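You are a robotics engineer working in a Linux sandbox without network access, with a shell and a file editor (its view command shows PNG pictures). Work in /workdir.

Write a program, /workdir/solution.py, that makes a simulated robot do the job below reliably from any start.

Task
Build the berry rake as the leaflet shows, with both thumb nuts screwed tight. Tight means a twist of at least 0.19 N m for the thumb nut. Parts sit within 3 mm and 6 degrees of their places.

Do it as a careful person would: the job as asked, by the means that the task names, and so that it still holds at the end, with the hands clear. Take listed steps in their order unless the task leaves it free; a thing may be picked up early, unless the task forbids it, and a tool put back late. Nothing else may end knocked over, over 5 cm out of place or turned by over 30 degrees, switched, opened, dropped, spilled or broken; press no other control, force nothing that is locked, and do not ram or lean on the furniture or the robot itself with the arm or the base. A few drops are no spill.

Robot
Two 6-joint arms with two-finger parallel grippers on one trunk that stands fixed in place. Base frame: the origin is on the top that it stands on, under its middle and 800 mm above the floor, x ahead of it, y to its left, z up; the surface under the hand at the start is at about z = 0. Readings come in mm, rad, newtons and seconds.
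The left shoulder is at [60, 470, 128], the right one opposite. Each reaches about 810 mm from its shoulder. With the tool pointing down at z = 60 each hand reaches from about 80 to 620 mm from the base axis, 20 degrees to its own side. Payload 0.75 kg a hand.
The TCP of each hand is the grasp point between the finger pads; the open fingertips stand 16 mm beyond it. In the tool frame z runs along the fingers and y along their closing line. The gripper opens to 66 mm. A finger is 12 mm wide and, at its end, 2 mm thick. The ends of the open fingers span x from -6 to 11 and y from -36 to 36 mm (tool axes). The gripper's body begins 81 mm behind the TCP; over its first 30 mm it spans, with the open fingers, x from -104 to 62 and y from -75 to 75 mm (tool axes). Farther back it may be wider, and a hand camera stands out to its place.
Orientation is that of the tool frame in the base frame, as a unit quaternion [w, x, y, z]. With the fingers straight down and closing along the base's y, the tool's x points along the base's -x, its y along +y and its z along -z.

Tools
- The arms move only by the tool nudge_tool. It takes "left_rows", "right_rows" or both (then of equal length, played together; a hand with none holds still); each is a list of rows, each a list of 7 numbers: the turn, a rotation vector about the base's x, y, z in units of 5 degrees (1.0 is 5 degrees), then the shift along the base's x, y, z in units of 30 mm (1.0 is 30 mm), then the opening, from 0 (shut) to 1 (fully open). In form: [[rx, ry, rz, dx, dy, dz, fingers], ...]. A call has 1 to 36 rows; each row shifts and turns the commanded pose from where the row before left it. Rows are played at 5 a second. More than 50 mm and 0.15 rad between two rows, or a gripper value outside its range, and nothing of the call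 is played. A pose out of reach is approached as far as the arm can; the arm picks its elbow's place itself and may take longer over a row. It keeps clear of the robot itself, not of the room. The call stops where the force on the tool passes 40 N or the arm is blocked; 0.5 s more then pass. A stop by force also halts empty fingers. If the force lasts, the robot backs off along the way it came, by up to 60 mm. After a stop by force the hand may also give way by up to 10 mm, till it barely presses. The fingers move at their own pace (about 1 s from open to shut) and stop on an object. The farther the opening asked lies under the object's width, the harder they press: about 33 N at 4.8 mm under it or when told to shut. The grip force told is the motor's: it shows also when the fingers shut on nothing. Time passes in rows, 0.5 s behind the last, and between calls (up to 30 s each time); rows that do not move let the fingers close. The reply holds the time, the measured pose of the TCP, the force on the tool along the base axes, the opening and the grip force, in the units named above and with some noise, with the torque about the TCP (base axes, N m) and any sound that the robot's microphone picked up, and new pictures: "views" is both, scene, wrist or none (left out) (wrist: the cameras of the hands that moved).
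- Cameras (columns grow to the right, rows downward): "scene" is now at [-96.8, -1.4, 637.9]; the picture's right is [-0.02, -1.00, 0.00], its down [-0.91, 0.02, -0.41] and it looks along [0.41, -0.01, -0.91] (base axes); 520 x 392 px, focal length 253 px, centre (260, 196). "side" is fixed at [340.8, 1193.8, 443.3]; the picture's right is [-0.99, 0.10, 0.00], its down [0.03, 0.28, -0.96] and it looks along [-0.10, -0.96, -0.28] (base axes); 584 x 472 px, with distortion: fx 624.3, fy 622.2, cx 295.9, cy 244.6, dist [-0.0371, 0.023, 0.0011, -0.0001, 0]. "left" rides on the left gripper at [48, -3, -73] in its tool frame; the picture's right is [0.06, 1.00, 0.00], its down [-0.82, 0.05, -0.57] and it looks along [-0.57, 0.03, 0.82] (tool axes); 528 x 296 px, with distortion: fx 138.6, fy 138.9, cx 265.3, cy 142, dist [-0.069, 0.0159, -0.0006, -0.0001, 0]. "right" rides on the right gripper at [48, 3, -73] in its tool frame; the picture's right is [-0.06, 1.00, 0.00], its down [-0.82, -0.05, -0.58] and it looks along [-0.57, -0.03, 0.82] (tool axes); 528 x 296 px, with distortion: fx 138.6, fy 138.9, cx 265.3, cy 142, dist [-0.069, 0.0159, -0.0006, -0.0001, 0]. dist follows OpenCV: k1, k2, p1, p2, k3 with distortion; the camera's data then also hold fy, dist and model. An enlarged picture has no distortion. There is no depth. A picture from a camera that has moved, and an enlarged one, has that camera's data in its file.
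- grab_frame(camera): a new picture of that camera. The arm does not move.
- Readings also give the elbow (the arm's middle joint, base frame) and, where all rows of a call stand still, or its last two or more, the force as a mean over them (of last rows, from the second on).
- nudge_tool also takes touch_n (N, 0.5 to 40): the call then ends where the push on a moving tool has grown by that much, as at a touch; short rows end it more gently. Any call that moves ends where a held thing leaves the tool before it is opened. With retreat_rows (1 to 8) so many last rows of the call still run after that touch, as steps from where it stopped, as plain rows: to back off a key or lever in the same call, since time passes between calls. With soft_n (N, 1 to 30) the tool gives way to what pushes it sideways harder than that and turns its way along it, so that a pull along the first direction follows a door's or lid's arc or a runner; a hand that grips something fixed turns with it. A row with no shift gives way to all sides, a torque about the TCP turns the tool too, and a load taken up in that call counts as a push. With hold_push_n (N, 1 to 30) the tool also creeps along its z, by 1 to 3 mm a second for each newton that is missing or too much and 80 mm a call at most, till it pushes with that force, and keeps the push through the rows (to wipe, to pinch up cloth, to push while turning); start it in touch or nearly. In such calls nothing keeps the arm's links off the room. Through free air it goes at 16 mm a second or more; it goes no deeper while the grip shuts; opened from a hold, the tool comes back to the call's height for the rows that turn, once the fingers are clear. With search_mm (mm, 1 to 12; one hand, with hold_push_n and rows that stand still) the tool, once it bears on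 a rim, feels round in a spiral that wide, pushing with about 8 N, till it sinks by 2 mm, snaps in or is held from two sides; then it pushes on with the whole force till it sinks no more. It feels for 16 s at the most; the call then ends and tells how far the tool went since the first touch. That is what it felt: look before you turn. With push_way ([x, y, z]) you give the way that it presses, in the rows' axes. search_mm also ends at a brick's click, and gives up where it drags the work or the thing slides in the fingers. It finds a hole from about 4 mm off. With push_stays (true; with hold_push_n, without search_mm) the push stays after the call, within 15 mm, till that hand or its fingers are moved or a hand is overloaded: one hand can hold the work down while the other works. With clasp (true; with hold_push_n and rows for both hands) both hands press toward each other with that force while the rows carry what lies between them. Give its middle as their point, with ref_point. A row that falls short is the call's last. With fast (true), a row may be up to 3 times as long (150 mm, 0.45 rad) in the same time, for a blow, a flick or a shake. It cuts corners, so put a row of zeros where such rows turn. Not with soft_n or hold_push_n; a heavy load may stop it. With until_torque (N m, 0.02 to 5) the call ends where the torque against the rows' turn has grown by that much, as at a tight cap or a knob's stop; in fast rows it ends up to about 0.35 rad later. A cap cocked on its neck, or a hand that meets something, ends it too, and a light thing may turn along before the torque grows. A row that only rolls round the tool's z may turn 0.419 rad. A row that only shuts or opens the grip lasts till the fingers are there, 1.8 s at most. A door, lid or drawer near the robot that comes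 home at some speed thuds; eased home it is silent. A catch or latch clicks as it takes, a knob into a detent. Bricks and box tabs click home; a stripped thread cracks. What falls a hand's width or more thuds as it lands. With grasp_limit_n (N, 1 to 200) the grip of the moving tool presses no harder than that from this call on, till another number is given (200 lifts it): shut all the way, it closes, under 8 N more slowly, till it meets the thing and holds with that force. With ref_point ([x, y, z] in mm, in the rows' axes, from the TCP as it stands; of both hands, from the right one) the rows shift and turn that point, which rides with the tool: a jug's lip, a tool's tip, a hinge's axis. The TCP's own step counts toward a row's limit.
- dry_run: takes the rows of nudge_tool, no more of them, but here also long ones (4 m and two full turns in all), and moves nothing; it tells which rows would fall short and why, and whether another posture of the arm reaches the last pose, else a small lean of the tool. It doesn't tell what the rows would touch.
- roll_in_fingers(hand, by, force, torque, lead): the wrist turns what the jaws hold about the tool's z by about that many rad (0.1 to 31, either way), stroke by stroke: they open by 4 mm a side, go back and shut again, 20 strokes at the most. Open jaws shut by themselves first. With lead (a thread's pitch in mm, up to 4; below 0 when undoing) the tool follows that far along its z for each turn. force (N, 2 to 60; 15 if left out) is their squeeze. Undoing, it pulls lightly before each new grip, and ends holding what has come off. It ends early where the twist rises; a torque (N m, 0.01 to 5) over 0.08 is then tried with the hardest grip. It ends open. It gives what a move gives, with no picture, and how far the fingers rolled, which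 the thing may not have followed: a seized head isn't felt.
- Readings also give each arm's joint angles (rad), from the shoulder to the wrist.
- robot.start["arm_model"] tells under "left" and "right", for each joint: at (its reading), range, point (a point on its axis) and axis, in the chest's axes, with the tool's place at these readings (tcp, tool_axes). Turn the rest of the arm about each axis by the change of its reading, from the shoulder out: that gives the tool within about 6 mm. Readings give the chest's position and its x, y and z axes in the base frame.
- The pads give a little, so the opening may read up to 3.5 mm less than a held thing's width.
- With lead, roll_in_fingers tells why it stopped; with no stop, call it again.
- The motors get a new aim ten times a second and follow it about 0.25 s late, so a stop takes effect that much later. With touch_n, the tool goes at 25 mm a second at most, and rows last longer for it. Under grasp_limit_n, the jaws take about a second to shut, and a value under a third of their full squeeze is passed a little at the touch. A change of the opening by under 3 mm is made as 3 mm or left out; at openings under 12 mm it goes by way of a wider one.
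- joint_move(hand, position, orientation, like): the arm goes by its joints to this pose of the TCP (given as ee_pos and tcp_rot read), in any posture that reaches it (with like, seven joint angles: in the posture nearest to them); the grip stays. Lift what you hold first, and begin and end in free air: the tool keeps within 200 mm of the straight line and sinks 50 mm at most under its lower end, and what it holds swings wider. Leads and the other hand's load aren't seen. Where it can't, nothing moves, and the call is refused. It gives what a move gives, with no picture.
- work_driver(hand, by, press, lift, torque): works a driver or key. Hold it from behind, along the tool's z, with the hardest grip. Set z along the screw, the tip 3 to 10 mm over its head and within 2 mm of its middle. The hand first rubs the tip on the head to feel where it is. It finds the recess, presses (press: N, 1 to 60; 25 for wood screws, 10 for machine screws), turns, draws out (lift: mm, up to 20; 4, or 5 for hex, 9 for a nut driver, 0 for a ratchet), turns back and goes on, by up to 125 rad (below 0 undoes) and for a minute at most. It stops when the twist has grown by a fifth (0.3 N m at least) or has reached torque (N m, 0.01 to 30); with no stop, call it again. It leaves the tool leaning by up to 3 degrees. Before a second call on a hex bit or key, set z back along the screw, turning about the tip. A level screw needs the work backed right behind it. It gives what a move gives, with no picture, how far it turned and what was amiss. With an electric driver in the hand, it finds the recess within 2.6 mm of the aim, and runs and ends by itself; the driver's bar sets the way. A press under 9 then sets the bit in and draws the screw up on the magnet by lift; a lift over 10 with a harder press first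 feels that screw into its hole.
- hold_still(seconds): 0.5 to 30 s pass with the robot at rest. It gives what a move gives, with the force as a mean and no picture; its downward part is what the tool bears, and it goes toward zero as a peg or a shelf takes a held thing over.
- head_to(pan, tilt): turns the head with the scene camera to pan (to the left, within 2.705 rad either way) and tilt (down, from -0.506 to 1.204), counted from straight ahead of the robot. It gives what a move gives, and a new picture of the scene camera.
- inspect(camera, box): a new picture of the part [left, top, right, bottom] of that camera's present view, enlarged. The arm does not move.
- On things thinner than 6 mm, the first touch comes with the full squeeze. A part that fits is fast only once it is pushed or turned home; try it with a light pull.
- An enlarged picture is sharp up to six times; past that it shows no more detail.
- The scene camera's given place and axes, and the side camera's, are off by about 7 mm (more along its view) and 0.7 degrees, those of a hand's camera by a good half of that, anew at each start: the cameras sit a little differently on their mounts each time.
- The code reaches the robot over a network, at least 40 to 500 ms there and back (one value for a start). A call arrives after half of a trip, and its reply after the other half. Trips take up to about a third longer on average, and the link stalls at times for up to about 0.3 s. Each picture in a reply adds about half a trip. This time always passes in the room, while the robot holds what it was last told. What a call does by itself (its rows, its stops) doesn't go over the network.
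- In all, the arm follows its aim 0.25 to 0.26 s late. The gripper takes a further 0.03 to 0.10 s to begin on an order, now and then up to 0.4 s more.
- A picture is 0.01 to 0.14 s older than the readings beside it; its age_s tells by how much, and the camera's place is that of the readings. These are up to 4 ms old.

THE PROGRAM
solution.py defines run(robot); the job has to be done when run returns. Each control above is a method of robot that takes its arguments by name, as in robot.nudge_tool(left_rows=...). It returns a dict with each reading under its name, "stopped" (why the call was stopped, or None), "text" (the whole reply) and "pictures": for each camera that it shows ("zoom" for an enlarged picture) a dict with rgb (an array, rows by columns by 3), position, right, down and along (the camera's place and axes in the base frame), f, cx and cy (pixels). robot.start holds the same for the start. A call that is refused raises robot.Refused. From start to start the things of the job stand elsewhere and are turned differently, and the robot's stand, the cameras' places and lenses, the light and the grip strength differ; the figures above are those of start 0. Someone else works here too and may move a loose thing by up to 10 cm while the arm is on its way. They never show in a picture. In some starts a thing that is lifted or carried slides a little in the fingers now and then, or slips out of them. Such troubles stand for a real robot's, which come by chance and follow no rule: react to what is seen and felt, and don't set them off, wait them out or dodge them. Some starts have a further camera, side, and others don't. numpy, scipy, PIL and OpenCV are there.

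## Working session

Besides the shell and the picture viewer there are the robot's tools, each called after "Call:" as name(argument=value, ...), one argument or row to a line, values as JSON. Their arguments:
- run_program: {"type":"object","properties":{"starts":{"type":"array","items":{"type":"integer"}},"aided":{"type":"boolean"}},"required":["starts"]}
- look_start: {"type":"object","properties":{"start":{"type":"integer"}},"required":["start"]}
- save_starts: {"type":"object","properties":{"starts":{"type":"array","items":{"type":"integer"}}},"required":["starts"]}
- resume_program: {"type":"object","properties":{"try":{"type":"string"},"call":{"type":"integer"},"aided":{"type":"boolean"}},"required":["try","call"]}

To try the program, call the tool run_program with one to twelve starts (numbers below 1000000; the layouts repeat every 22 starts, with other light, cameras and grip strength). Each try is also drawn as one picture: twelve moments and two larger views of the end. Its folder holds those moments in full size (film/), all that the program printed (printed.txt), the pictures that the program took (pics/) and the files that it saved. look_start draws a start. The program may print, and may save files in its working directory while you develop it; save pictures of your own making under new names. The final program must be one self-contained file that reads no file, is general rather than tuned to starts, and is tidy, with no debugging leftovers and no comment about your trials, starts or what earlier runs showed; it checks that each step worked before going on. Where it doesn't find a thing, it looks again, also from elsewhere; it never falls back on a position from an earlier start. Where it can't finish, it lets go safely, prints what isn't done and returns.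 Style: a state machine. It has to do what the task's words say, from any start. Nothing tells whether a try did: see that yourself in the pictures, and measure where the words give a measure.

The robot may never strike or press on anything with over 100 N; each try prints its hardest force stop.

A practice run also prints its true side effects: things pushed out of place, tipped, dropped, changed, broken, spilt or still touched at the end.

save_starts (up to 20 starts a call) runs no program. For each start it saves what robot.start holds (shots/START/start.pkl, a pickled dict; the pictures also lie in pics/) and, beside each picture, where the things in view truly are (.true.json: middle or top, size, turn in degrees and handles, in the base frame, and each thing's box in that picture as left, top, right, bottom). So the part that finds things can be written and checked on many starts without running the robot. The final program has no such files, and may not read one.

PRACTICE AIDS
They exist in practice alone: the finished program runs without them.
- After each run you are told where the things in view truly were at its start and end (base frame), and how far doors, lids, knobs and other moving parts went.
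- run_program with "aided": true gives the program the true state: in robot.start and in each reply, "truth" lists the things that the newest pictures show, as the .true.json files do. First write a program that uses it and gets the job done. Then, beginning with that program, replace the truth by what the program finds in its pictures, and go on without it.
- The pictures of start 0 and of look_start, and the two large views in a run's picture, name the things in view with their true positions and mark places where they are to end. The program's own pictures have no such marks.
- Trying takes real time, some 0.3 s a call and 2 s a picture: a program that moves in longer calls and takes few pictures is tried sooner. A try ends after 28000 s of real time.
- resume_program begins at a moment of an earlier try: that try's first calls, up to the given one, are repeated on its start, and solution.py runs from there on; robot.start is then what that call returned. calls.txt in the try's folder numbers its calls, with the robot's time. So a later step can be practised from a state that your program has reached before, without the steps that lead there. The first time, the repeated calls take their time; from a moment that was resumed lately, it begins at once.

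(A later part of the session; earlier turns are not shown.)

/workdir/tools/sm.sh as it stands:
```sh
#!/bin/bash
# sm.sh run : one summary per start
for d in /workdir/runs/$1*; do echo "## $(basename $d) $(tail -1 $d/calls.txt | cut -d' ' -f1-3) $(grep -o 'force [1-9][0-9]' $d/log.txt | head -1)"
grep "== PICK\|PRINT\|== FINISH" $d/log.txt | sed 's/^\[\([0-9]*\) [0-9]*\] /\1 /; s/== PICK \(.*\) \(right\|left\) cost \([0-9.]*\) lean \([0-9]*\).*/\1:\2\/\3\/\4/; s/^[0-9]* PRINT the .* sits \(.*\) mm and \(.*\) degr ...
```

Call:
run_program(
  starts=[44,45,46,47,49,50,51,53,55,56,57,61],
  aided=true,
)

```text
start 44: the program ran to its end; ended at 1770 s after 1192 calls; force stops 0; side effects: none; picture: runs/024_start44/film.png
truly, at the start (base frame, mm): steel comb middle [224.0, 170.0, 20.0], turned -94.0 degrees; red side middle [383.0, 185.0, 41.0], turned -90.0 degrees; red side middle [328.0, 185.0, 41.0], turned -90.0 degrees; blue gate middle [223.0, -205.0, 30.0], turned -90.0 degrees; top board middle [363.0, -227.0, 28.0], turned -90.0 degrees; rake handle middle [346.0, -355.0, 42.0], turned 0.0 degrees; thumb nut middle [233.0, -68.0, 21.0], turned 179.0 degrees; thumb nut middle [264.0, 350.0, 8.0], turned -109.0 degrees; rake body middle [330.0, -55.0, 62.0], turned -90.0 degrees; rake parts board middle [298.0, -55.0, 15.0], turned -90.0 degrees; berry rake leaflet middle [525.0, -155.0, 133.0], turned -90.0 degrees; pouch top middle [519.0, 343.0, 127.0]; mycorrhizae pouch middle [459.0, 378.0, 54.0], turned -121.0 degrees; worm castings sack middle [643.0, 229.0, 106.0], turned -125.0 degrees; small spray bottle middle [270.0, -485.0, 112.0], turned 110.0 degrees; small spray bottle trigger middle [280.0, -514.0, 180.0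], turned to -0.0 degrees (shut 0.0, open 20.0)
truly, at the end (base frame, mm): steel comb middle [243.0, -20.0, 30.0], turned -103.0 degrees; red side middle [303.0, 33.0, 51.0], turned -13.0 degrees; red side middle [273.0, -94.0, 51.0], turned -13.0 degrees; blue gate middle [299.0, -33.0, 60.0], turned -103.0 degrees; top board middle [319.0, -38.0, 84.0], turned -102.0 degrees; rake handle middle [334.0, -41.0, 118.0], turned 77.0 degrees; thumb nut middle [322.0, -90.0, 102.0], turned 132.0 degrees; thumb nut middle [345.0, 7.0, 103.0], turned 13.0 degrees; small spray bottle trigger middle [280.0, -514.0, 180.0], turned to -0.0 degrees (shut 0.0, open 20.0); small spray bottle middle [270.0, -485.0, 112.0], turned 110.0 degrees; ball of twine middle [333.0, 534.0, 35.0], turned -90.0 degrees; potting scoop middle [211.0, 609.0, 21.0], turned -82.0 degrees; mycorrhizae pouch middle [459.0, 378.0, 54.0], turned -121.0 degrees; plant label middle [328.0, 635.0, 1.0], turned -90.0 degrees; pouch top middle [519.0, 343.0, 127.0]; measuring jug middle [475.0, 640.0, 73.0], turned 0.0 degrees
truly, parts that move: small spray bottle trigger turns from 0 (shut) to 20 (open) degrees: -0 at the start, -0 to -0 on the way, -0 at the end
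[84] pick: the fingers shut to 0.0 mm on the first nut
[537] pick: the right arm was stopped: stopped in row 6 (right hand): the held thing left the tool; the commanded pose is now the measured one
[988] screw: the wrist was stopped: stopped in row 3 (left hand): the held thing left the tool; the commanded pose is now the measured one

start 45: the program ran to its end; ended at 1024 s after 718 calls; force stops 0; side effects: none; picture: runs/024_start45/film.png
truly, at the start (base frame, mm): steel comb middle [227.0, -75.0, 20.0], turned -90.0 degrees; red side middle [383.0, -15.0, 41.0], turned -90.0 degrees; red side middle [328.0, -15.0, 41.0], turned -90.0 degrees; blue gate middle [223.0, -405.0, 30.0], turned -90.0 degrees; top board middle [363.0, -427.0, 28.0], turned -90.0 degrees; rake handle middle [346.0, -555.0, 42.0], turned 0.0 degrees; thumb nut middle [263.0, 126.0, 8.0], turned 93.0 degrees; thumb nut middle [287.0, 8.0, 21.0], turned -174.0 degrees; pouch top middle [519.0, 143.0, 127.0]; mycorrhizae pouch middle [459.0, 178.0, 54.0], turned -121.0 degrees; rake body middle [330.0, -255.0, 62.0], turned -90.0 degrees; berry rake leaflet middle [525.0, -355.0, 133.0], turned -90.0 degrees; rake parts board middle [298.0, -255.0, 15.0], turned -90.0 degrees; ball of twine middle [326.0, 346.0, 35.0], turned -88.0 degrees; small spray bottle trigger middle [280.0, -714.0, 180.0], turned to -0.0 degrees (shut 0.0, open 20.0); worm castings sack middle [643.0, 29.0, 106.0], turned -125.0 degrees
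truly, at the end (base frame, mm): steel comb middle [242.0, -253.0, 30.0], turned -92.0 degrees; red side middle [291.0, -188.0, 51.0], turned -2.0 degrees; red side middle [286.0, -319.0, 51.0], turned -2.0 degrees; blue gate middle [299.0, -255.0, 60.0], turned 88.0 degrees; top board middle [320.0, -254.0, 84.0], turned -91.0 degrees; rake handle middle [335.0, -255.0, 118.0], turned -92.0 degrees; thumb nut middle [231.0, -17.0, 21.0], turned -114.0 degrees; thumb nut middle [334.0, -305.0, 102.0], turned -19.0 degrees; small spray bottle middle [270.0, -685.0, 112.0], turned 110.0 degrees; potting scoop middle [215.0, 364.0, 21.0], turned -91.0 degrees; ball of twine middle [326.0, 346.0, 35.0], turned -88.0 degrees; plant label middle [328.0, 435.0, 1.0], turned -90.0 degrees; measuring jug middle [475.0, 440.0, 73.0], turned 0.0 degrees; rake body middle [321.0, -255.0, 62.0], turned -92.0 degrees; rake parts board middle [298.0, -255.0, 15.0], turned -90.0 degrees; dry leaf middle [296.0, 683.0, 1.0], turned -10.0 degrees
truly, parts that move: small spray bottle trigger turns from 0 (shut) to 20 (open) degrees: -0 at the start, -0 to -0 on the way, -0 at the end
[680] set_down: the second nut does not show in the fingers
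[685] recover: the second nut does not show in the fingers
[687] recover: the second nut does not show in the fingers
[689] recover: the second nut does not show in the fingers
[691] recover: the second nut does not show in the fingers
[693] recover: the second nut does not show in the fingers
[695] recover: the second nut does not show in the fingers
[697] recover: the second nut does not show in the fingers
[699] recover: the second nut does not show in the fingers
[718] not done: left nut

start 46: the program ran to its end; ended at 1628 s after 1024 calls; force stops 0; side effects: none; picture: runs/024_start46/film.png
truly, at the start (base frame, mm): steel comb middle [263.0, 45.0, 20.0], turned -90.0 degrees; red side middle [383.0, 135.0, 41.0], turned -90.0 degrees; red side middle [328.0, 135.0, 41.0], turned -90.0 degrees; blue gate middle [223.0, -255.0, 30.0], turned -90.0 degrees; top board middle [363.0, -277.0, 28.0], turned -90.0 degrees; rake handle middle [346.0, -405.0, 42.0], turned 0.0 degrees; thumb nut middle [169.0, 158.0, 8.0], turned -155.0 degrees; thumb nut middle [318.0, 278.0, 8.0], turned -63.0 degrees; rake body middle [330.0, -105.0, 62.0], turned -90.0 degrees; rake parts board middle [298.0, -105.0, 15.0], turned -90.0 degrees; berry rake leaflet middle [525.0, -205.0, 133.0], turned -90.0 degrees; pouch top middle [519.0, 293.0, 127.0]; mycorrhizae pouch middle [459.0, 328.0, 54.0], turned -121.0 degrees; worm castings sack middle [643.0, 179.0, 106.0], turned -125.0 degrees; sack top middle [704.0, 155.0, 332.0]; ball of twine middle [335.0, 480.0, 35.0], turned -90.0 degrees
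truly, at the end (base frame, mm): steel comb middle [240.0, -105.0, 30.0], turned -97.0 degrees; red side middle [292.0, -46.0, 51.0], turned -6.0 degrees; red side middle [277.0, -175.0, 51.0], turned -7.0 degrees; blue gate middle [297.0, -112.0, 60.0], turned -97.0 degrees; top board middle [318.0, -114.0, 84.0], turned -96.0 degrees; rake handle middle [332.0, -116.0, 118.0], turned -96.0 degrees; thumb nut middle [326.0, -166.0, 102.0], turned -163.0 degrees; thumb nut middle [337.0, -66.0, 103.0], turned -177.0 degrees; small spray bottle trigger middle [280.0, -564.0, 180.0], turned to -0.0 degrees (shut 0.0, open 20.0); small spray bottle middle [270.0, -535.0, 112.0], turned 110.0 degrees; potting scoop middle [218.0, 455.0, 21.0], turned -94.0 degrees; ball of twine middle [335.0, 480.0, 35.0], turned -90.0 degrees; plant label middle [328.0, 585.0, 1.0], turned -90.0 degrees; measuring jug middle [475.0, 590.0, 73.0], turned 0.0 degrees; mycorrhizae pouch middle [459.0, 328.0, 54.0], turned -121.0 degrees; pouch top middle [519.0, 293.0, 127.0]
truly, parts that move: small spray bottle trigger turns from 0 (shut) to 20 (open) degrees: -0 at the start, -0 to -0 on the way, -0 at the end

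start 47: the program ran to its end; ended at 1507 s after 1127 calls; force stops 0; side effects: none; picture: runs/024_start47/film.png
truly, at the start (base frame, mm): steel comb middle [216.0, 124.0, 20.0], turned 98.0 degrees; red side middle [383.0, 185.0, 41.0], turned -90.0 degrees; red side middle [328.0, 185.0, 41.0], turned -90.0 degrees; blue gate middle [223.0, -205.0, 30.0], turned -90.0 degrees; top board middle [363.0, -227.0, 28.0], turned -90.0 degrees; rake handle middle [346.0, -355.0, 42.0], turned 0.0 degrees; thumb nut middle [249.0, 288.0, 21.0], turned -153.0 degrees; thumb nut middle [245.0, 345.0, 8.0], turned 45.0 degrees; rake body middle [330.0, -55.0, 62.0], turned -90.0 degrees; rake parts board middle [298.0, -55.0, 15.0], turned -90.0 degrees; berry rake leaflet middle [525.0, -155.0, 133.0], turned -90.0 degrees; pouch top middle [519.0, 343.0, 127.0]; mycorrhizae pouch middle [459.0, 378.0, 54.0], turned -121.0 degrees; worm castings sack middle [643.0, 229.0, 106.0], turned -125.0 degrees; sack top middle [704.0, 205.0, 332.0]; small spray bottle middle [270.0, -484.0, 112.0], turned 107.0 degrees
truly, at the end (base frame, mm): steel comb middle [255.0, -2.0, 30.0], turned -102.0 degrees; red side middle [315.0, 52.0, 51.0], turned -12.0 degrees; red side middle [287.0, -76.0, 51.0], turned -12.0 degrees; blue gate middle [312.0, -13.0, 60.0], turned -102.0 degrees; top board middle [332.0, -19.0, 84.0], turned -102.0 degrees; rake handle middle [347.0, -22.0, 118.0], turned 78.0 degrees; thumb nut middle [336.0, -71.0, 102.0], turned 155.0 degrees; thumb nut middle [234.0, 150.0, 26.0], turned -89.0 degrees; small spray bottle trigger middle [279.0, -514.0, 180.0], turned to -0.0 degrees (shut 0.0, open 20.0); small spray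 bottle middle [270.0, -484.0, 112.0], turned 107.0 degrees; ball of twine middle [316.0, 535.0, 35.0], turned -95.0 degrees; potting scoop middle [212.0, 636.0, 21.0], turned -93.0 degrees; mycorrhizae pouch middle [459.0, 378.0, 54.0], turned -121.0 degrees; plant label middle [328.0, 635.0, 1.0], turned -90.0 degrees; pouch top middle [519.0, 343.0, 127.0]; measuring jug middle [475.0, 640.0, 73.0], turned 0.0 degrees
truly, parts that move: small spray bottle trigger turns from 0 (shut) to 20 (open) degrees: -0 at the start, -0 to -0 on the way, -0 at the end
[376] fit: the right arm was stopped: stopped in row 6 (right hand): the held thing left the tool; the commanded pose is now the measured one
[583] fit: the handle does not go on
[640] pick: the first nut does not show in the fingers
[1087] fit: the second nut does not show in the fingers
[1095] recover: the second nut does not show in the fingers
[1097] recover: the second nut does not show in the fingers
[1099] recover: the second nut does not show in the fingers
[1101] recover: the second nut does not show in the fingers
[1103] recover: the second nut does not show in the fingers
[1105] recover: the second nut does not show in the fingers
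[1107] recover: the second nut does not show in the fingers
[1109] recover: the second nut does not show in the fingers
[1127] not done: left nut

start 49: the program ran to its end; ended at 1205 s after 930 calls; force stops 0; side effects: none; picture: runs/024_start49/film.png
truly, at the start (base frame, mm): steel comb middle [236.0, -4.0, 20.0], turned -10.0 degrees; red side middle [383.0, 85.0, 41.0], turned -90.0 degrees; red side middle [328.0, 85.0, 41.0], turned -90.0 degrees; blue gate middle [223.0, -305.0, 30.0], turned -90.0 degrees; top board middle [363.0, -327.0, 28.0], turned -90.0 degrees; rake handle middle [346.0, -455.0, 42.0], turned 0.0 degrees; thumb nut middle [174.0, 114.0, 11.0], turned 175.0 degrees; thumb nut middle [128.0, 72.0, 8.0], turned 140.0 degrees; berry rake leaflet middle [525.0, -255.0, 133.0], turned -90.0 degrees; pouch top middle [519.0, 243.0, 127.0]; rake body middle [330.0, -155.0, 62.0], turned -90.0 degrees; mycorrhizae pouch middle [459.0, 278.0, 54.0], turned -121.0 degrees; rake parts board middle [298.0, -155.0, 15.0], turned -90.0 degrees; small spray bottle middle [270.0, -585.0, 112.0], turned 110.0 degrees; worm castings sack middle [643.0, 129.0, 106.0], turned -125.0 degrees; watering can middle [660.0, -530.0, 151.0], turned 7.0 degrees
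truly, at the end (base frame, mm): steel comb middle [249.0, -142.0, 30.0], turned -99.0 degrees; red side middle [305.0, -86.0, 51.0], turned -8.0 degrees; red side middle [285.0, -215.0, 51.0], turned -9.0 degrees; blue gate middle [306.0, -152.0, 60.0], turned -99.0 degrees; top board middle [327.0, -154.0, 84.0], turned -98.0 degrees; rake handle middle [341.0, -157.0, 118.0], turned -98.0 degrees; thumb nut middle [349.0, -108.0, 103.0], turned -161.0 degrees; thumb nut middle [334.0, -207.0, 102.0], turned -116.0 degrees; small spray bottle middle [270.0, -585.0, 112.0], turned 110.0 degrees; ball of twine middle [314.0, 433.0, 35.0], turned -94.0 degrees; potting scoop middle [222.0, 462.0, 21.0], turned -90.0 degrees; plant label middle [328.0, 535.0, 1.0], turned -90.0 degrees; measuring jug middle [475.0, 540.0, 73.0], turned 0.0 degrees; mycorrhizae pouch middle [459.0, 278.0, 54.0], turned -121.0 degrees; pouch top middle [519.0, 243.0, 127.0]; berry rake leaflet middle [525.0, -255.0, 133.0], turned -90.0 degrees
truly, parts that move: small spray bottle trigger turns from 0 (shut) to 20 (open) degrees: -0 at the start, -0 to -0 on the way, -0 at the end

start 50: the program ran to its end; ended at 660 s after 439 calls; force stops 0; side effects: none; picture: runs/024_start50/film.png
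truly, at the start (base frame, mm): steel comb middle [150.0, 203.0, 12.0], turned -92.0 degrees; red side middle [383.0, 185.0, 41.0], turned -90.0 degrees; red side middle [328.0, 185.0, 41.0], turned -90.0 degrees; blue gate middle [223.0, -205.0, 30.0], turned -90.0 degrees; top board middle [363.0, -227.0, 28.0], turned -90.0 degrees; rake handle middle [346.0, -355.0, 42.0], turned 0.0 degrees; thumb nut middle [271.0, 293.0, 21.0], turned -51.0 degrees; thumb nut middle [278.0, 99.0, 21.0], turned 29.0 degrees; rake body middle [330.0, -55.0, 62.0], turned -90.0 degrees; rake parts board middle [298.0, -55.0, 15.0], turned -90.0 degrees; berry rake leaflet middle [525.0, -155.0, 133.0], turned -90.0 degrees; pouch top middle [519.0, 343.0, 127.0]; mycorrhizae pouch middle [459.0, 378.0, 54.0], turned -121.0 degrees; worm castings sack middle [643.0, 229.0, 106.0], turned -125.0 degrees; ball of twine middle [316.0, 525.0, 35.0], turned -93.0 degrees; sack top middle [704.0, 205.0, 332.0]
truly, at the end (base frame, mm): steel comb middle [248.0, -52.0, 30.0], turned -90.0 degrees; red side middle [294.0, 12.0, 51.0], turned 0.0 degrees; red side middle [293.0, -118.0, 51.0], turned 0.0 degrees; blue gate middle [304.0, -53.0, 60.0], turned -90.0 degrees; top board middle [327.0, -53.0, 84.0], turned -90.0 degrees; rake handle middle [346.0, -355.0, 42.0], turned 0.0 degrees; thumb nut middle [271.0, 293.0, 21.0], turned -51.0 degrees; thumb nut middle [278.0, 99.0, 21.0], turned 29.0 degrees; small spray bottle trigger middle [280.0, -514.0, 180.0], turned to -0.0 degrees (shut 0.0, open 20.0); small spray bottle middle [270.0, -485.0, 112.0], turned 110.0 degrees; ball of twine middle [316.0, 525.0, 35.0], turned -93.0 degrees; potting scoop middle [209.0, 598.0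, 21.0], turned -92.0 degrees; plant label middle [325.0, 625.0, 1.0], turned -92.0 degrees; mycorrhizae pouch middle [459.0, 378.0, 54.0], turned -121.0 degrees; pouch top middle [519.0, 343.0, 127.0]; measuring jug middle [475.0, 640.0, 73.0], turned 0.0 degrees
truly, parts that move: small spray bottle trigger turns from 0 (shut) to 20 (open) degrees: -0 at the start, -0 to -0 on the way, -0 at the end
[367] fit: the right arm was stopped: stopped in row 2 (right hand): the held thing left the tool; the commanded pose is now the measured one
[373] recover: the rake is not to be seen
[376] recover: the rake is not to be seen
[379] recover: the rake is not to be seen
[382] recover: the rake is not to be seen
[385] recover: the rake is not to be seen
[388] recover: the rake is not to be seen
[433] scout: no top board is to be seen
[439] recover: the rake is not to be seen
[439] not done: top board, handle, right nut, left nut

start 51: the program ran to its end; ended at 1527 s after 890 calls; force stops 0; side effects: none; picture: runs/024_start51/film.png
truly, at the start (base frame, mm): steel comb middle [245.0, 39.0, 20.0], turned 10.0 degrees; red side middle [383.0, 85.0, 41.0], turned -90.0 degrees; red side middle [328.0, 85.0, 41.0], turned -90.0 degrees; blue gate middle [223.0, -305.0, 30.0], turned -90.0 degrees; top board middle [363.0, -327.0, 28.0], turned -90.0 degrees; rake handle middle [346.0, -455.0, 42.0], turned 0.0 degrees; thumb nut middle [154.0, 89.0, 8.0], turned 137.0 degrees; thumb nut middle [283.0, 171.0, 21.0], turned -5.0 degrees; rake body middle [330.0, -155.0, 62.0], turned -90.0 degrees; berry rake leaflet middle [525.0, -255.0, 133.0], turned -90.0 degrees; pouch top middle [519.0, 243.0, 127.0]; rake parts board middle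 [298.0, -155.0, 15.0], turned -90.0 degrees; mycorrhizae pouch middle [459.0, 278.0, 54.0], turned -121.0 degrees; worm castings sack middle [643.0, 129.0, 106.0], turned -125.0 degrees; small spray bottle trigger middle [280.0, -614.0, 180.0], turned to -0.0 degrees (shut 0.0, open 20.0); small spray bottle middle [270.0, -585.0, 112.0], turned 110.0 degrees
truly, at the end (base frame, mm): steel comb middle [246.0, -148.0, 30.0], turned -95.0 degrees; red side middle [298.0, -86.0, 51.0], turned -5.0 degrees; red side middle [286.0, -216.0, 51.0], turned -5.0 degrees; blue gate middle [302.0, -155.0, 60.0], turned -95.0 degrees; top board middle [324.0, -154.0, 84.0], turned -95.0 degrees; rake handle middle [339.0, -156.0, 118.0], turned -95.0 degrees; thumb nut middle [334.0, -206.0, 102.0], turned -46.0 degrees; thumb nut middle [344.0, -106.0, 103.0], turned 115.0 degrees; small spray bottle trigger middle [280.0, -614.0, 180.0], turned to -0.0 degrees (shut 0.0, open 20.0); small spray bottle middle [270.0, -585.0, 112.0], turned 110.0 degrees; potting scoop middle [229.0, 423.0, 21.0], turned -93.0 degrees; ball of twine middle [331.0, 440.0, 35.0], turned -93.0 degrees; plant label middle [328.0, 535.0, 1.0], turned -90.0 degrees; measuring jug middle [475.0, 540.0, 73.0], turned 0.0 degrees; mycorrhizae pouch middle [459.0, 278.0, 54.0], turned -121.0 degrees; pouch top middle [519.0, 243.0, 127.0]
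truly, parts that move: small spray bottle trigger turns from 0 (shut) to 20 (open) degrees: -0 at the start, -0 to -0 on the way, -0 at the end
[81] pick: the comb is not where it was

start 53: the program ran to its end; ended at 1385 s after 1104 calls; force stops 0; side effects: none; picture: runs/024_start53/film.png
truly, at the start (base frame, mm): steel comb middle [263.0, -55.0, 20.0], turned -90.0 degrees; red side middle [383.0, 35.0, 41.0], turned -90.0 degrees; red side middle [328.0, 35.0, 41.0], turned -90.0 degrees; blue gate middle [223.0, -355.0, 30.0], turned -90.0 degrees; top board middle [363.0, -377.0, 28.0], turned -90.0 degrees; rake handle middle [346.0, -505.0, 42.0], turned 0.0 degrees; thumb nut middle [169.0, 51.0, 13.0], turned -109.0 degrees; thumb nut middle [233.0, 167.0, 8.0], turned -20.0 degrees; measuring jug middle [475.0, 490.0, 73.0], turned 0.0 degrees; plant label middle [328.0, 485.0, 1.0], turned -90.0 degrees; ball of twine middle [322.0, 367.0, 35.0], turned -90.0 degrees; measuring spoon middle [510.0, 356.0, 4.0], turned -25.0 degrees; potting scoop middle [213.0, 382.0, 21.0], turned -94.0 degrees; mycorrhizae pouch middle [459.0, 228.0, 54.0], turned -121.0 degrees; dry leaf middle [426.0, 689.0, 2.0], turned -48.0 degrees; pouch top middle [519.0, 193.0, 127.0]
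truly, at the end (base frame, mm): steel comb middle [231.0, -201.0, 30.0], turned -94.0 degrees; red side middle [282.0, -139.0, 51.0], turned -4.0 degrees; red side middle [272.0, -270.0, 51.0], turned -4.0 degrees; blue gate middle [288.0, -205.0, 60.0], turned -94.0 degrees; top board middle [309.0, -207.0, 84.0], turned -94.0 degrees; rake handle middle [324.0, -208.0, 118.0], turned -94.0 degrees; thumb nut middle [328.0, -158.0, 103.0], turned -74.0 degrees; thumb nut middle [320.0, -258.0, 102.0], turned 38.0 degrees; small spray bottle middle [270.0, -635.0, 112.0], turned 110.0 degrees; potting scoop middle [213.0, 382.0, 21.0], turned -94.0 degrees; ball of twine middle [322.0, 367.0, 35.0], turned -90.0 degrees; plant label middle [328.0, 485.0, 1.0], turned -90.0 degrees; measuring jug middle [475.0, 490.0, 73.0], turned 0.0 degrees; rake body middle [309.0, -207.0, 62.0], turned -94.0 degrees; rake parts board middle [298.0, -205.0, 15.0], turned -90.0 degrees; berry rake leaflet middle [525.0, -305.0, 133.0], turned -90.0 degrees
truly, parts that move: small spray bottle trigger turns from 0 (shut) to 20 (open) degrees: -0 at the start, -0 to -0 on the way, -0 at the end
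[817] pick: the left arm was stopped: stopped in row 7 (left hand): the held thing left the tool; the commanded pose is now the measured one

start 55: the program ran to its end; ended at 1330 s after 976 calls; force stops 0; side effects: none; picture: runs/024_start55/film.png
truly, at the start (base frame, mm): steel comb middle [263.0, -105.0, 20.0], turned -90.0 degrees; red side middle [383.0, -15.0, 41.0], turned -90.0 degrees; red side middle [328.0, -15.0, 41.0], turned -90.0 degrees; blue gate middle [223.0, -405.0, 30.0], turned -90.0 degrees; top board middle [363.0, -427.0, 28.0], turned -90.0 degrees; rake handle middle [346.0, -555.0, 42.0], turned 0.0 degrees; thumb nut middle [231.0, -208.0, 21.0], turned 135.0 degrees; thumb nut middle [144.0, -70.0, 8.0], turned -13.0 degrees; measuring jug middle [475.0, 440.0, 73.0], turned 0.0 degrees; berry rake leaflet middle [525.0, -355.0, 133.0], turned -90.0 degrees; plant label middle [328.0, 435.0, 1.0], turned -90.0 degrees; ball of twine middle [322.0, 341.0, 35.0], turned -95.0 degrees; rake body middle [330.0, -255.0, 62.0], turned -90.0 degrees; rake parts board middle [298.0, -255.0, 15.0], turned -90.0 degrees; potting scoop middle [228.0, 422.0, 21.0], turned -90.0 degrees; dry leaf middle [426.0, 639.0, 2.0], turned -48.0 degrees
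truly, at the end (base frame, mm): steel comb middle [234.0, -199.0, 30.0], turned -122.0 degrees; red side middle [307.0, -167.0, 51.0], turned -31.0 degrees; red side middle [239.0, -279.0, 51.0], turned -32.0 degrees; blue gate middle [284.0, -228.0, 60.0], turned -121.0 degrees; top board middle [300.0, -240.0, 84.0], turned -121.0 degrees; rake handle middle [313.0, -248.0, 118.0], turned -121.0 degrees; thumb nut middle [287.0, -290.0, 102.0], turned 98.0 degrees; thumb nut middle [339.0, -205.0, 103.0], turned 51.0 degrees; potting scoop middle [228.0, 422.0, 21.0], turned -90.0 degrees; small spray bottle middle [270.0, -685.0, 112.0], turned 110.0 degrees; ball of twine middle [322.0, 341.0, 35.0], turned -95.0 degrees; plant label middle [328.0, 435.0, 1.0], turned -90.0 degrees; measuring jug middle [475.0, 440.0, 73.0], turned 0.0 degrees; rake body middle [301.0, -240.0, 62.0], turned -122.0 degrees; rake parts board middle [298.0, -255.0, 15.0], turned -90.0 degrees; grow bag rim middle [129.0, 836.0, 193.0]
truly, parts that move: small spray bottle trigger turns from 0 (shut) to 20 (open) degrees: -0 at the start, -0 to -0 on the way, -0 at the end
[84] pick: the first nut is not where it was
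[325] pick: the right arm was stopped: stopped in row 7 (right hand): the held thing left the tool; the commanded pose is now the measured one
[910] screw: the rake does not show where it stood

start 56: the program ran to its end; ended at 935 s after 784 calls; force stops 0; side effects: none; picture: runs/024_start56/film.png
truly, at the start (base frame, mm): steel comb middle [139.0, -89.0, 14.0], turned -7.0 degrees; red side middle [383.0, -15.0, 41.0], turned -90.0 degrees; red side middle [328.0, -15.0, 41.0], turned -90.0 degrees; blue gate middle [223.0, -405.0, 30.0], turned -90.0 degrees; top board middle [363.0, -427.0, 28.0], turned -90.0 degrees; rake handle middle [346.0, -555.0, 42.0], turned 0.0 degrees; thumb nut middle [316.0, 110.0, 8.0], turned 120.0 degrees; thumb nut middle [282.0, 5.0, 21.0], turned 144.0 degrees; measuring jug middle [475.0, 440.0, 73.0], turned 0.0 degrees; rake body middle [330.0, -255.0, 62.0], turned -90.0 degrees; rake parts board middle [298.0, -255.0, 15.0], turned -90.0 degrees; plant label middle [328.0, 435.0, 1.0], turned -90.0 degrees; berry rake leaflet middle [525.0, -355.0, 133.0], turned -90.0 degrees; ball of twine middle [320.0, 302.0, 35.0], turned -90.0 degrees; dry leaf middle [426.0, 639.0, 2.0], turned -48.0 degrees; measuring spoon middle [510.0, 306.0, 4.0], turned -25.0 degrees
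truly, at the end (base frame, mm): steel comb middle [238.0, -256.0, 30.0], turned -92.0 degrees; red side middle [286.0, -191.0, 51.0], turned -1.0 degrees; red side middle [283.0, -322.0, 51.0], turned -2.0 degrees; blue gate middle [297.0, -256.0, 60.0], turned -92.0 degrees; top board middle [317.0, -257.0, 84.0], turned -91.0 degrees; rake handle middle [332.0, -258.0, 118.0], turned -91.0 degrees; thumb nut middle [235.0, -14.0, 21.0], turned -137.0 degrees; thumb nut middle [330.0, -308.0, 102.0], turned -127.0 degrees; small spray bottle middle [270.0, -685.0, 112.0], turned 110.0 degrees; potting scoop middle [204.0, 309.0, 21.0], turned -78.0 degrees; ball of twine middle [320.0, 302.0, 35.0], turned -90.0 degrees; plant label middle [328.0, 435.0, 1.0], turned -90.0 degrees; measuring jug middle [475.0, 440.0, 73.0], turned 0.0 degrees; rake body middle [317.0, -258.0, 62.0], turned -92.0 degrees; rake parts board middle [298.0, -255.0, 15.0], turned -90.0 degrees; grow bag rim middle [129.0, 836.0, 193.0]
[345] fit: the right arm was stopped: stopped in row 4 (right hand): the held thing left the tool; the commanded pose is now the measured one
[746] set_down: the second nut does not show in the fingers
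[751] recover: the second nut does not show in the fingers
[753] recover: the second nut does not show in the fingers
[755] recover: the second nut does not show in the fingers
[757] recover: the second nut does not show in the fingers
[759] recover: the second nut does not show in the fingers
[761] recover: the second nut does not show in the fingers
[763] recover: the second nut does not show in the fingers
[765] recover: the second nut does not show in the fingers
[784] not done: left nut

start 57: the program ran to its end; ended at 1382 s after 1164 calls; force stops 0; side effects: none; picture: runs/024_start57/film.png
truly, at the start (base frame, mm): steel comb middle [237.0, -47.0, 20.0], turned -78.0 degrees; red side middle [383.0, 35.0, 41.0], turned -90.0 degrees; red side middle [328.0, 35.0, 41.0], turned -90.0 degrees; blue gate middle [223.0, -355.0, 30.0], turned -90.0 degrees; top board middle [363.0, -377.0, 28.0], turned -90.0 degrees; rake handle middle [346.0, -505.0, 42.0], turned 0.0 degrees; thumb nut middle [126.0, 56.0, 8.0], turned 107.0 degrees; thumb nut middle [274.0, 166.0, 8.0], turned -85.0 degrees; measuring jug middle [475.0, 490.0, 73.0], turned 0.0 degrees; ball of twine middle [335.0, 392.0, 35.0], turned -93.0 degrees; plant label middle [328.0, 485.0, 1.0], turned -90.0 degrees; potting scoop middle [231.0, 465.0, 21.0], turned -89.0 degrees; measuring spoon middle [510.0, 356.0, 4.0], turned -25.0 degrees; mycorrhizae pouch middle [459.0, 228.0, 54.0], turned -121.0 degrees; dry leaf middle [426.0, 689.0, 2.0], turned -48.0 degrees; pouch top middle [519.0, 193.0, 127.0]
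truly, at the end (base frame, mm): steel comb middle [247.0, -189.0, 30.0], turned -98.0 degrees; red side middle [302.0, -131.0, 51.0], turned -8.0 degrees; red side middle [283.0, -261.0, 51.0], turned -8.0 degrees; blue gate middle [303.0, -198.0, 60.0], turned -98.0 degrees; top board middle [324.0, -200.0, 84.0], turned -98.0 degrees; rake handle middle [339.0, -203.0, 118.0], turned -98.0 degrees; thumb nut middle [332.0, -252.0, 102.0], turned 157.0 degrees; thumb nut middle [346.0, -153.0, 103.0], turned 159.0 degrees; small spray bottle middle [270.0, -635.0, 112.0], turned 110.0 degrees; potting scoop middle [231.0, 465.0, 21.0], turned -89.0 degrees; ball of twine middle [335.0, 392.0, 35.0], turned -93.0 degrees; plant label middle [328.0, 485.0, 1.0], turned -90.0 degrees; measuring jug middle [475.0, 490.0, 73.0], turned 0.0 degrees; rake body middle [324.0, -201.0, 62.0], turned -98.0 degrees; rake parts board middle [298.0, -205.0, 15.0], turned -90.0 degrees; berry rake leaflet middle [525.0, -305.0, 133.0], turned -90.0 degrees
truly, parts that move: small spray bottle trigger turns from 0 (shut) to 20 (open) degrees: -0 at the start, -0 to -0 on the way, -0 at the end
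[363] fit: the far side does not go in

start 61: the program ran to its end; ended at 1154 s after 918 calls; force stops 0; side effects: none; picture: runs/024_start61/film.png
truly, at the start (base frame, mm): steel comb middle [143.0, 119.0, 18.0], turned 155.0 degrees; red side middle [383.0, 85.0, 41.0], turned -90.0 degrees; red side middle [328.0, 85.0, 41.0], turned -90.0 degrees; blue gate middle [223.0, -305.0, 30.0], turned -90.0 degrees; top board middle [363.0, -327.0, 28.0], turned -90.0 degrees; rake handle middle [346.0, -455.0, 42.0], turned 0.0 degrees; thumb nut middle [252.0, -21.0, 21.0], turned 108.0 degrees; thumb nut middle [246.0, 241.0, 8.0], turned -180.0 degrees; berry rake leaflet middle [525.0, -255.0, 133.0], turned -90.0 degrees; rake body middle [331.0, -155.0, 62.0], turned -90.0 degrees; rake parts board middle [298.0, -155.0, 15.0], turned -90.0 degrees; pouch top middle [519.0, 243.0, 127.0]; mycorrhizae pouch middle [459.0, 278.0, 54.0], turned -121.0 degrees; worm castings sack middle [643.0, 129.0, 106.0], turned -125.0 degrees; sack top middle [704.0, 105.0, 332.0]; small spray bottle middle [270.0, -585.0, 112.0], turned 110.0 degrees
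truly, at the end (base frame, mm): steel comb middle [244.0, -153.0, 30.0], turned -95.0 degrees; red side middle [296.0, -92.0, 51.0], turned -5.0 degrees; red side middle [284.0, -222.0, 51.0], turned -5.0 degrees; blue gate middle [300.0, -158.0, 60.0], turned -95.0 degrees; top board middle [322.0, -160.0, 84.0], turned -95.0 degrees; rake handle middle [337.0, -161.0, 118.0], turned -95.0 degrees; thumb nut middle [332.0, -211.0, 102.0], turned -82.0 degrees; thumb nut middle [341.0, -112.0, 103.0], turned -109.0 degrees; small spray bottle trigger middle [280.0, -614.0, 180.0], turned to -0.0 degrees (shut 0.0, open 20.0); small spray bottle middle [270.0, -585.0, 112.0], turned 110.0 degrees; ball of twine middle [324.0, 426.0, 35.0], turned -90.0 degrees; potting scoop middle [225.0, 405.0, 21.0], turned -91.0 degrees; plant label middle [328.0, 535.0, 1.0], turned -90.0 degrees; measuring jug middle [475.0, 540.0, 73.0], turned 0.0 degrees; mycorrhizae pouch middle [459.0, 278.0, 54.0], turned -121.0 degrees; pouch top middle [519.0, 243.0, 127.0]
truly, parts that move: small spray bottle trigger turns from 0 (shut) to 20 (open) degrees: -0 at the start, -0 to -0 on the way, -0 at the end
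```

```bash
cd /workdir && tools/sm.sh 024
```

```text
## 024_start44 1192 1770.1 s force 23
74 nut:R 84 !!pick: the fingers shut to 0.0 mm on the nut 94 nut:L 129 comb:L/1.6/15 (1.9,0.8) 218 near side:L (0.7,0.5) 263 near side:R/0.6/0 (0.4,0.4) 311 far side:L (0.9,0.4) 383 gate:R (0.9,0.2) 420 top:R/3.3/0 (0.6,0.3) 479 handle:R/0.1/0 (0.8,0.4) 527 nut:R/1.3/0 537 !!pick: the right arm was stopped: stopped in row 6 (right hand): the held thing left the tool; the commanded pose is now the measured one 545 nut:R/1.2/0 (0.5,0.3) 816 TIGHT-0.2 820 nut:L/1.8/0 (0.6,0.4) 988 !!screw: the wrist was stopped: stopped in row 3 (left hand): the held thing left the tool; the commanded pose is now the measured one 1171 TIGHT0.2 1189 == FINISH  1192 !!the rake is built and both nuts are tight 
## 024_start45 718 1023.4 s force 33
74 comb:R/0.1/0 (1.0,0.5) 131 near side:R/0.4/0 (1.1,0.4) 181 far side:R/1.8/0 (1.2,0.3) 236 gate:R (1.0,0.5) 275 top:R/3.3/0 (0.3,0.5) 320 handle:R (1.1,0.3) 428 nut:R/0.1/0 (0.8,0.3) 658 TIGHT-0.5 662 nut:L/0.4/0 680 !!set_down: the nut does not show in the fingers 685 !!recover: the nut does not show in the fingers 687 !!recover: the nut does not show in the fingers 689 !!recover: the nut does not show in the fingers 691 !!recover: the nut does not show in the fingers 693 !!recover: the nut does not show in the fingers 695 !!recover: the nut does not show in the fingers 697 !!recover: the nut does not show in the fingers 699 !!recover: the nut does not show in the fingers 718 !!not done: left nut 
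## 024_start46 1024 1627.4 s force 24
76 comb:R/3.1/15 (1.8,0.5) 122 near side:L/2.0/0 (0.7,0.5) 171 near side:R (1.2,0.3) 225 far side:L/2.1/0 (0.6,0.1) 278 gate:R (0.7,0.4) 316 top:R/3.3/0 (0.5,0.3) 366 handle:R (1.1,0.2) 450 nut:L 478 nut:R (0.4,0.6) 723 TIGHT-0.1 726 nut:L 751 nut:R (0.6,0.2) 1001 TIGHT0.5 1022 == FINISH  1024 !!the rake is built and both nuts are tight 
## 024_start47 1127 1507.1 s force 33
77 comb:L/1.7/15 (1.2,0.4) 154 near side:L (0.8,0.3) 205 near side:R/0.5/0 (0.8,0.3) 265 far side:L (0.8,0.3) 320 gate:R (1.1,0.4) 365 top:R/3.3/0 376 !!fit: the right arm was stopped: stopped in row 6 (right hand): the held thing left the tool; the commanded pose is now the measured one 383 top:R/3.6/0 (0.9,0.3) 455 handle:R/0.1/0 583 !!fit: the handle does not go on 589 !!slid handle [ 4.  0. -0.  0. -0.  1.] (0.3,0.4) 630 nut:L 640 !!pick: the nut does not show in the fingers 661 nut:R/1.2/0 (0.5,0.4) 933 TIGHT-0.4 937 nut:L/1.8/0 952 !!slid nut [-0.  4. -0.  0.  0.  3.] 1087 !!fit: the nut does not show in the fingers 1095 !!recover: the nut does not show in the fingers 1097 !!recover: the nut does not show in the fingers 1099 !!recover: the nut does not show in the fingers 1101 !!recover: the nut does not show in the fingers 1103 !!recover: the nut does not show in the fingers 1105 !!recover: the nut does not show in the fingers 1107 !!recover: the nut does not show in the fingers 1109 !!recover: the nut does not show in the fingers 1127 !!not done: left nut 
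## 024_start49 930 1204.5 s force 31
77 comb:R/1.3/0 (1.2,0.7) 129 near side:R/3.5/15 (0.3,0.5) 183 far side:L/4.6/30 (0.6,0.3) 233 gate:R 242 !!slid gate [-0. -9. -0.  0. -0.  0.] (1.8,0.3) 272 top:R/3.3/0 (0.9,0.4) 328 handle:R (1.4,0.3) 376 nut:R/0.2/0 (0.7,0.4) 645 TIGHT-0.6 648 nut:L/3.3/0 678 nut:R (0.6,0.2) 909 TIGHT-0.1 927 == FINISH  930 !!the rake is built and both nuts are tight 
## 024_start50 439 659.4 s force 33
76 comb:L/2.3/15 (1.5,0.7) 137 near side:L (0.5,0.3) 196 near side:R/0.4/0 (1.4,0.9) 251 far side:L 268 !!slid far side [ 0.  6. -0. -0. -0.  6.] (0.9,0.2) 304 gate:R (0.7,0.3) 349 top:R/3.3/0 367 !!fit: the right arm was stopped: stopped in row 2 (right hand): the held thing left the tool; the commanded pose is now the measured one 373 !!recover: the rake is not to be seen 376 !!recover: the rake is not to be seen 379 !!recover: the rake is not to be seen 382 !!recover: the rake is not to be seen 385 !!recover: the rake is not to be seen 388 !!recover: the rake is not to be seen 433 !!scout: no top board is to be seen 439 !!recover: the rake is not to be seen 439 !!not done: top board, handle, right nut, left nut 
## 024_start51 890 1526.6 s force 33
77 comb:R/2.1/0 81 !!pick: the comb is not where it was 92 comb:R/0.8/0 (1.1,0.2) 143 near side:R/3.8/15 179 !!slid near side [ 0.  6. -0. -0.  0. -1.] (0.3,0.3) 207 far side:L/4.4/30 (0.8,0.1) 249 gate:R (1.5,0.9) 288 top:R/3.3/0 (0.2,0.3) 332 handle:R (0.9,0.4) 387 nut:R/1.7/0 (0.5,0.5) 618 TIGHT-0.0 622 nut:L 646 nut:R (1.0,0.1) 870 TIGHT0.3 887 == FINISH  890 !!the rake is built and both nuts are tight 
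## 024_start53 1104 1385.4 s force 33
74 comb:R/2.8/15 (0.5,0.2) 125 near side:R/2.0/0 149 !!slid near side [ 0. -1. -0. -1.  0.  4.] (1.6,0.6) 182 far side:R/2.9/15 308 !!slid far side [ 0.  5.  0.  0.  0. -1.] (1.5,0.7) 343 gate:R (0.9,0.4) 385 top:R/3.3/0 (0.7,0.6) 435 handle:R (0.8,0.2) 525 nut:L/0.2/0 559 nut:R (0.7,0.5) 799 TIGHT-0.1 802 nut:L/6.5/45 817 !!pick: the left arm was stopped: stopped in row 7 (left hand): the held thing left the tool; the commanded pose is now the measured one 854 nut:R (0.6,0.3) 1083 TIGHT0.3 1101 == FINISH  1104 !!the rake is built and both nuts are tight 
## 024_start55 976 1330.1 s force 30
82 nut:R 84 !!pick: the nut is not where it was 94 nut:R 125 comb:R/2.9/15 (1.2,0.3) 172 near side:R/0.2/0 (0.7,0.3) 232 far side:R/1.0/0 (0.8,0.5) 279 gate:R (1.1,0.1) 316 top:R/3.3/0 325 !!pick: the right arm was stopped: stopped in row 7 (right hand): the held thing left the tool; the commanded pose is now the measured one 334 top:R/3.4/0 (0.7,0.3) 377 handle:R (0.7,0.3) 426 nut:R (0.4,0.2) 663 TIGHT-0.4 699 nut:R (0.5,0.2) 910 !!screw: the rake does not show where it stood 954 TIGHT0.2 974 == FINISH  976 !!the rake is built and both nuts are tight 
## 024_start56 784 934.5 s force 31
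76 comb:R/0.2/0 (1.0,0.3) 120 near side:R/0.2/0 (1.1,0.4) 170 far side:R/1.6/0 (1.2,0.4) 293 gate:R (1.3,0.3) 332 top:R/3.3/0 345 !!fit: the right arm was stopped: stopped in row 4 (right hand): the held thing left the tool; the commanded pose is now the measured one 352 top:R/3.4/0 (0.5,0.8) 401 handle:R (1.2,0.2) 478 nut:R (0.6,0.3) 721 TIGHT0.1 725 nut:L/0.4/0 746 !!set_down: the nut does not show in the fingers 751 !!recover: the nut does not show in the fingers 753 !!recover: the nut does not show in the fingers 755 !!recover: the nut does not show in the fingers 757 !!recover: the nut does not show in the fingers 759 !!recover: the nut does not show in the fingers 761 !!recover: the nut does not show in the fingers 763 !!recover: the nut does not show in the fingers 765 !!recover: the nut does not show in the fingers 784 !!not done: left nut 
## 024_start57 1164 1382.1 s force 27
75 comb:R/0.1/0 (0.6,0.5) 121 near side:R/2.2/15 (0.5,0.3) 181 far side:R/3.1/15 203 !!slid far side [-0. -6.  1. -1. -0.  2.] 211 !!slid far side [ -0. -11.  -1.   0.  -0.  -0.] 359 !!slid far side [-0. -7. -0. -0. -0. -0.] 363 !!fit: the far side does not go in 395 !!slid far side [ 0. 21.  0.  0. -0. -2.] (0.6,0.3) 437 gate:R (1.1,0.8) 481 top:R/3.3/0 (0.5,0.5) 531 handle:R (0.9,0.4) 584 nut:R (0.4,0.3) 859 TIGHT-0.3 863 nut:L 896 nut:R (0.6,0.2) 1142 TIGHT-0.1 1161 == FINISH  1164 !!the rake is built and both nuts are tight 
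## 024_start61 918 1154.3 s force 33
76 comb:R/4.6/0 (1.1,0.7) 125 near side:R/3.5/15 (0.2,0.2) 180 far side:L/4.9/30 (0.2,0.4) 243 gate:R (0.4,0.2) 285 top:R/3.3/0 (0.7,0.4) 335 handle:R (1.3,0.5) 381 nut:R (0.3,0.3) 636 TIGHT-0.3 639 nut:L 669 nut:R (0.5,0.3) 897 TIGHT-0.1 915 == FINISH  918 !!the rake is built and both nuts are tight 
```

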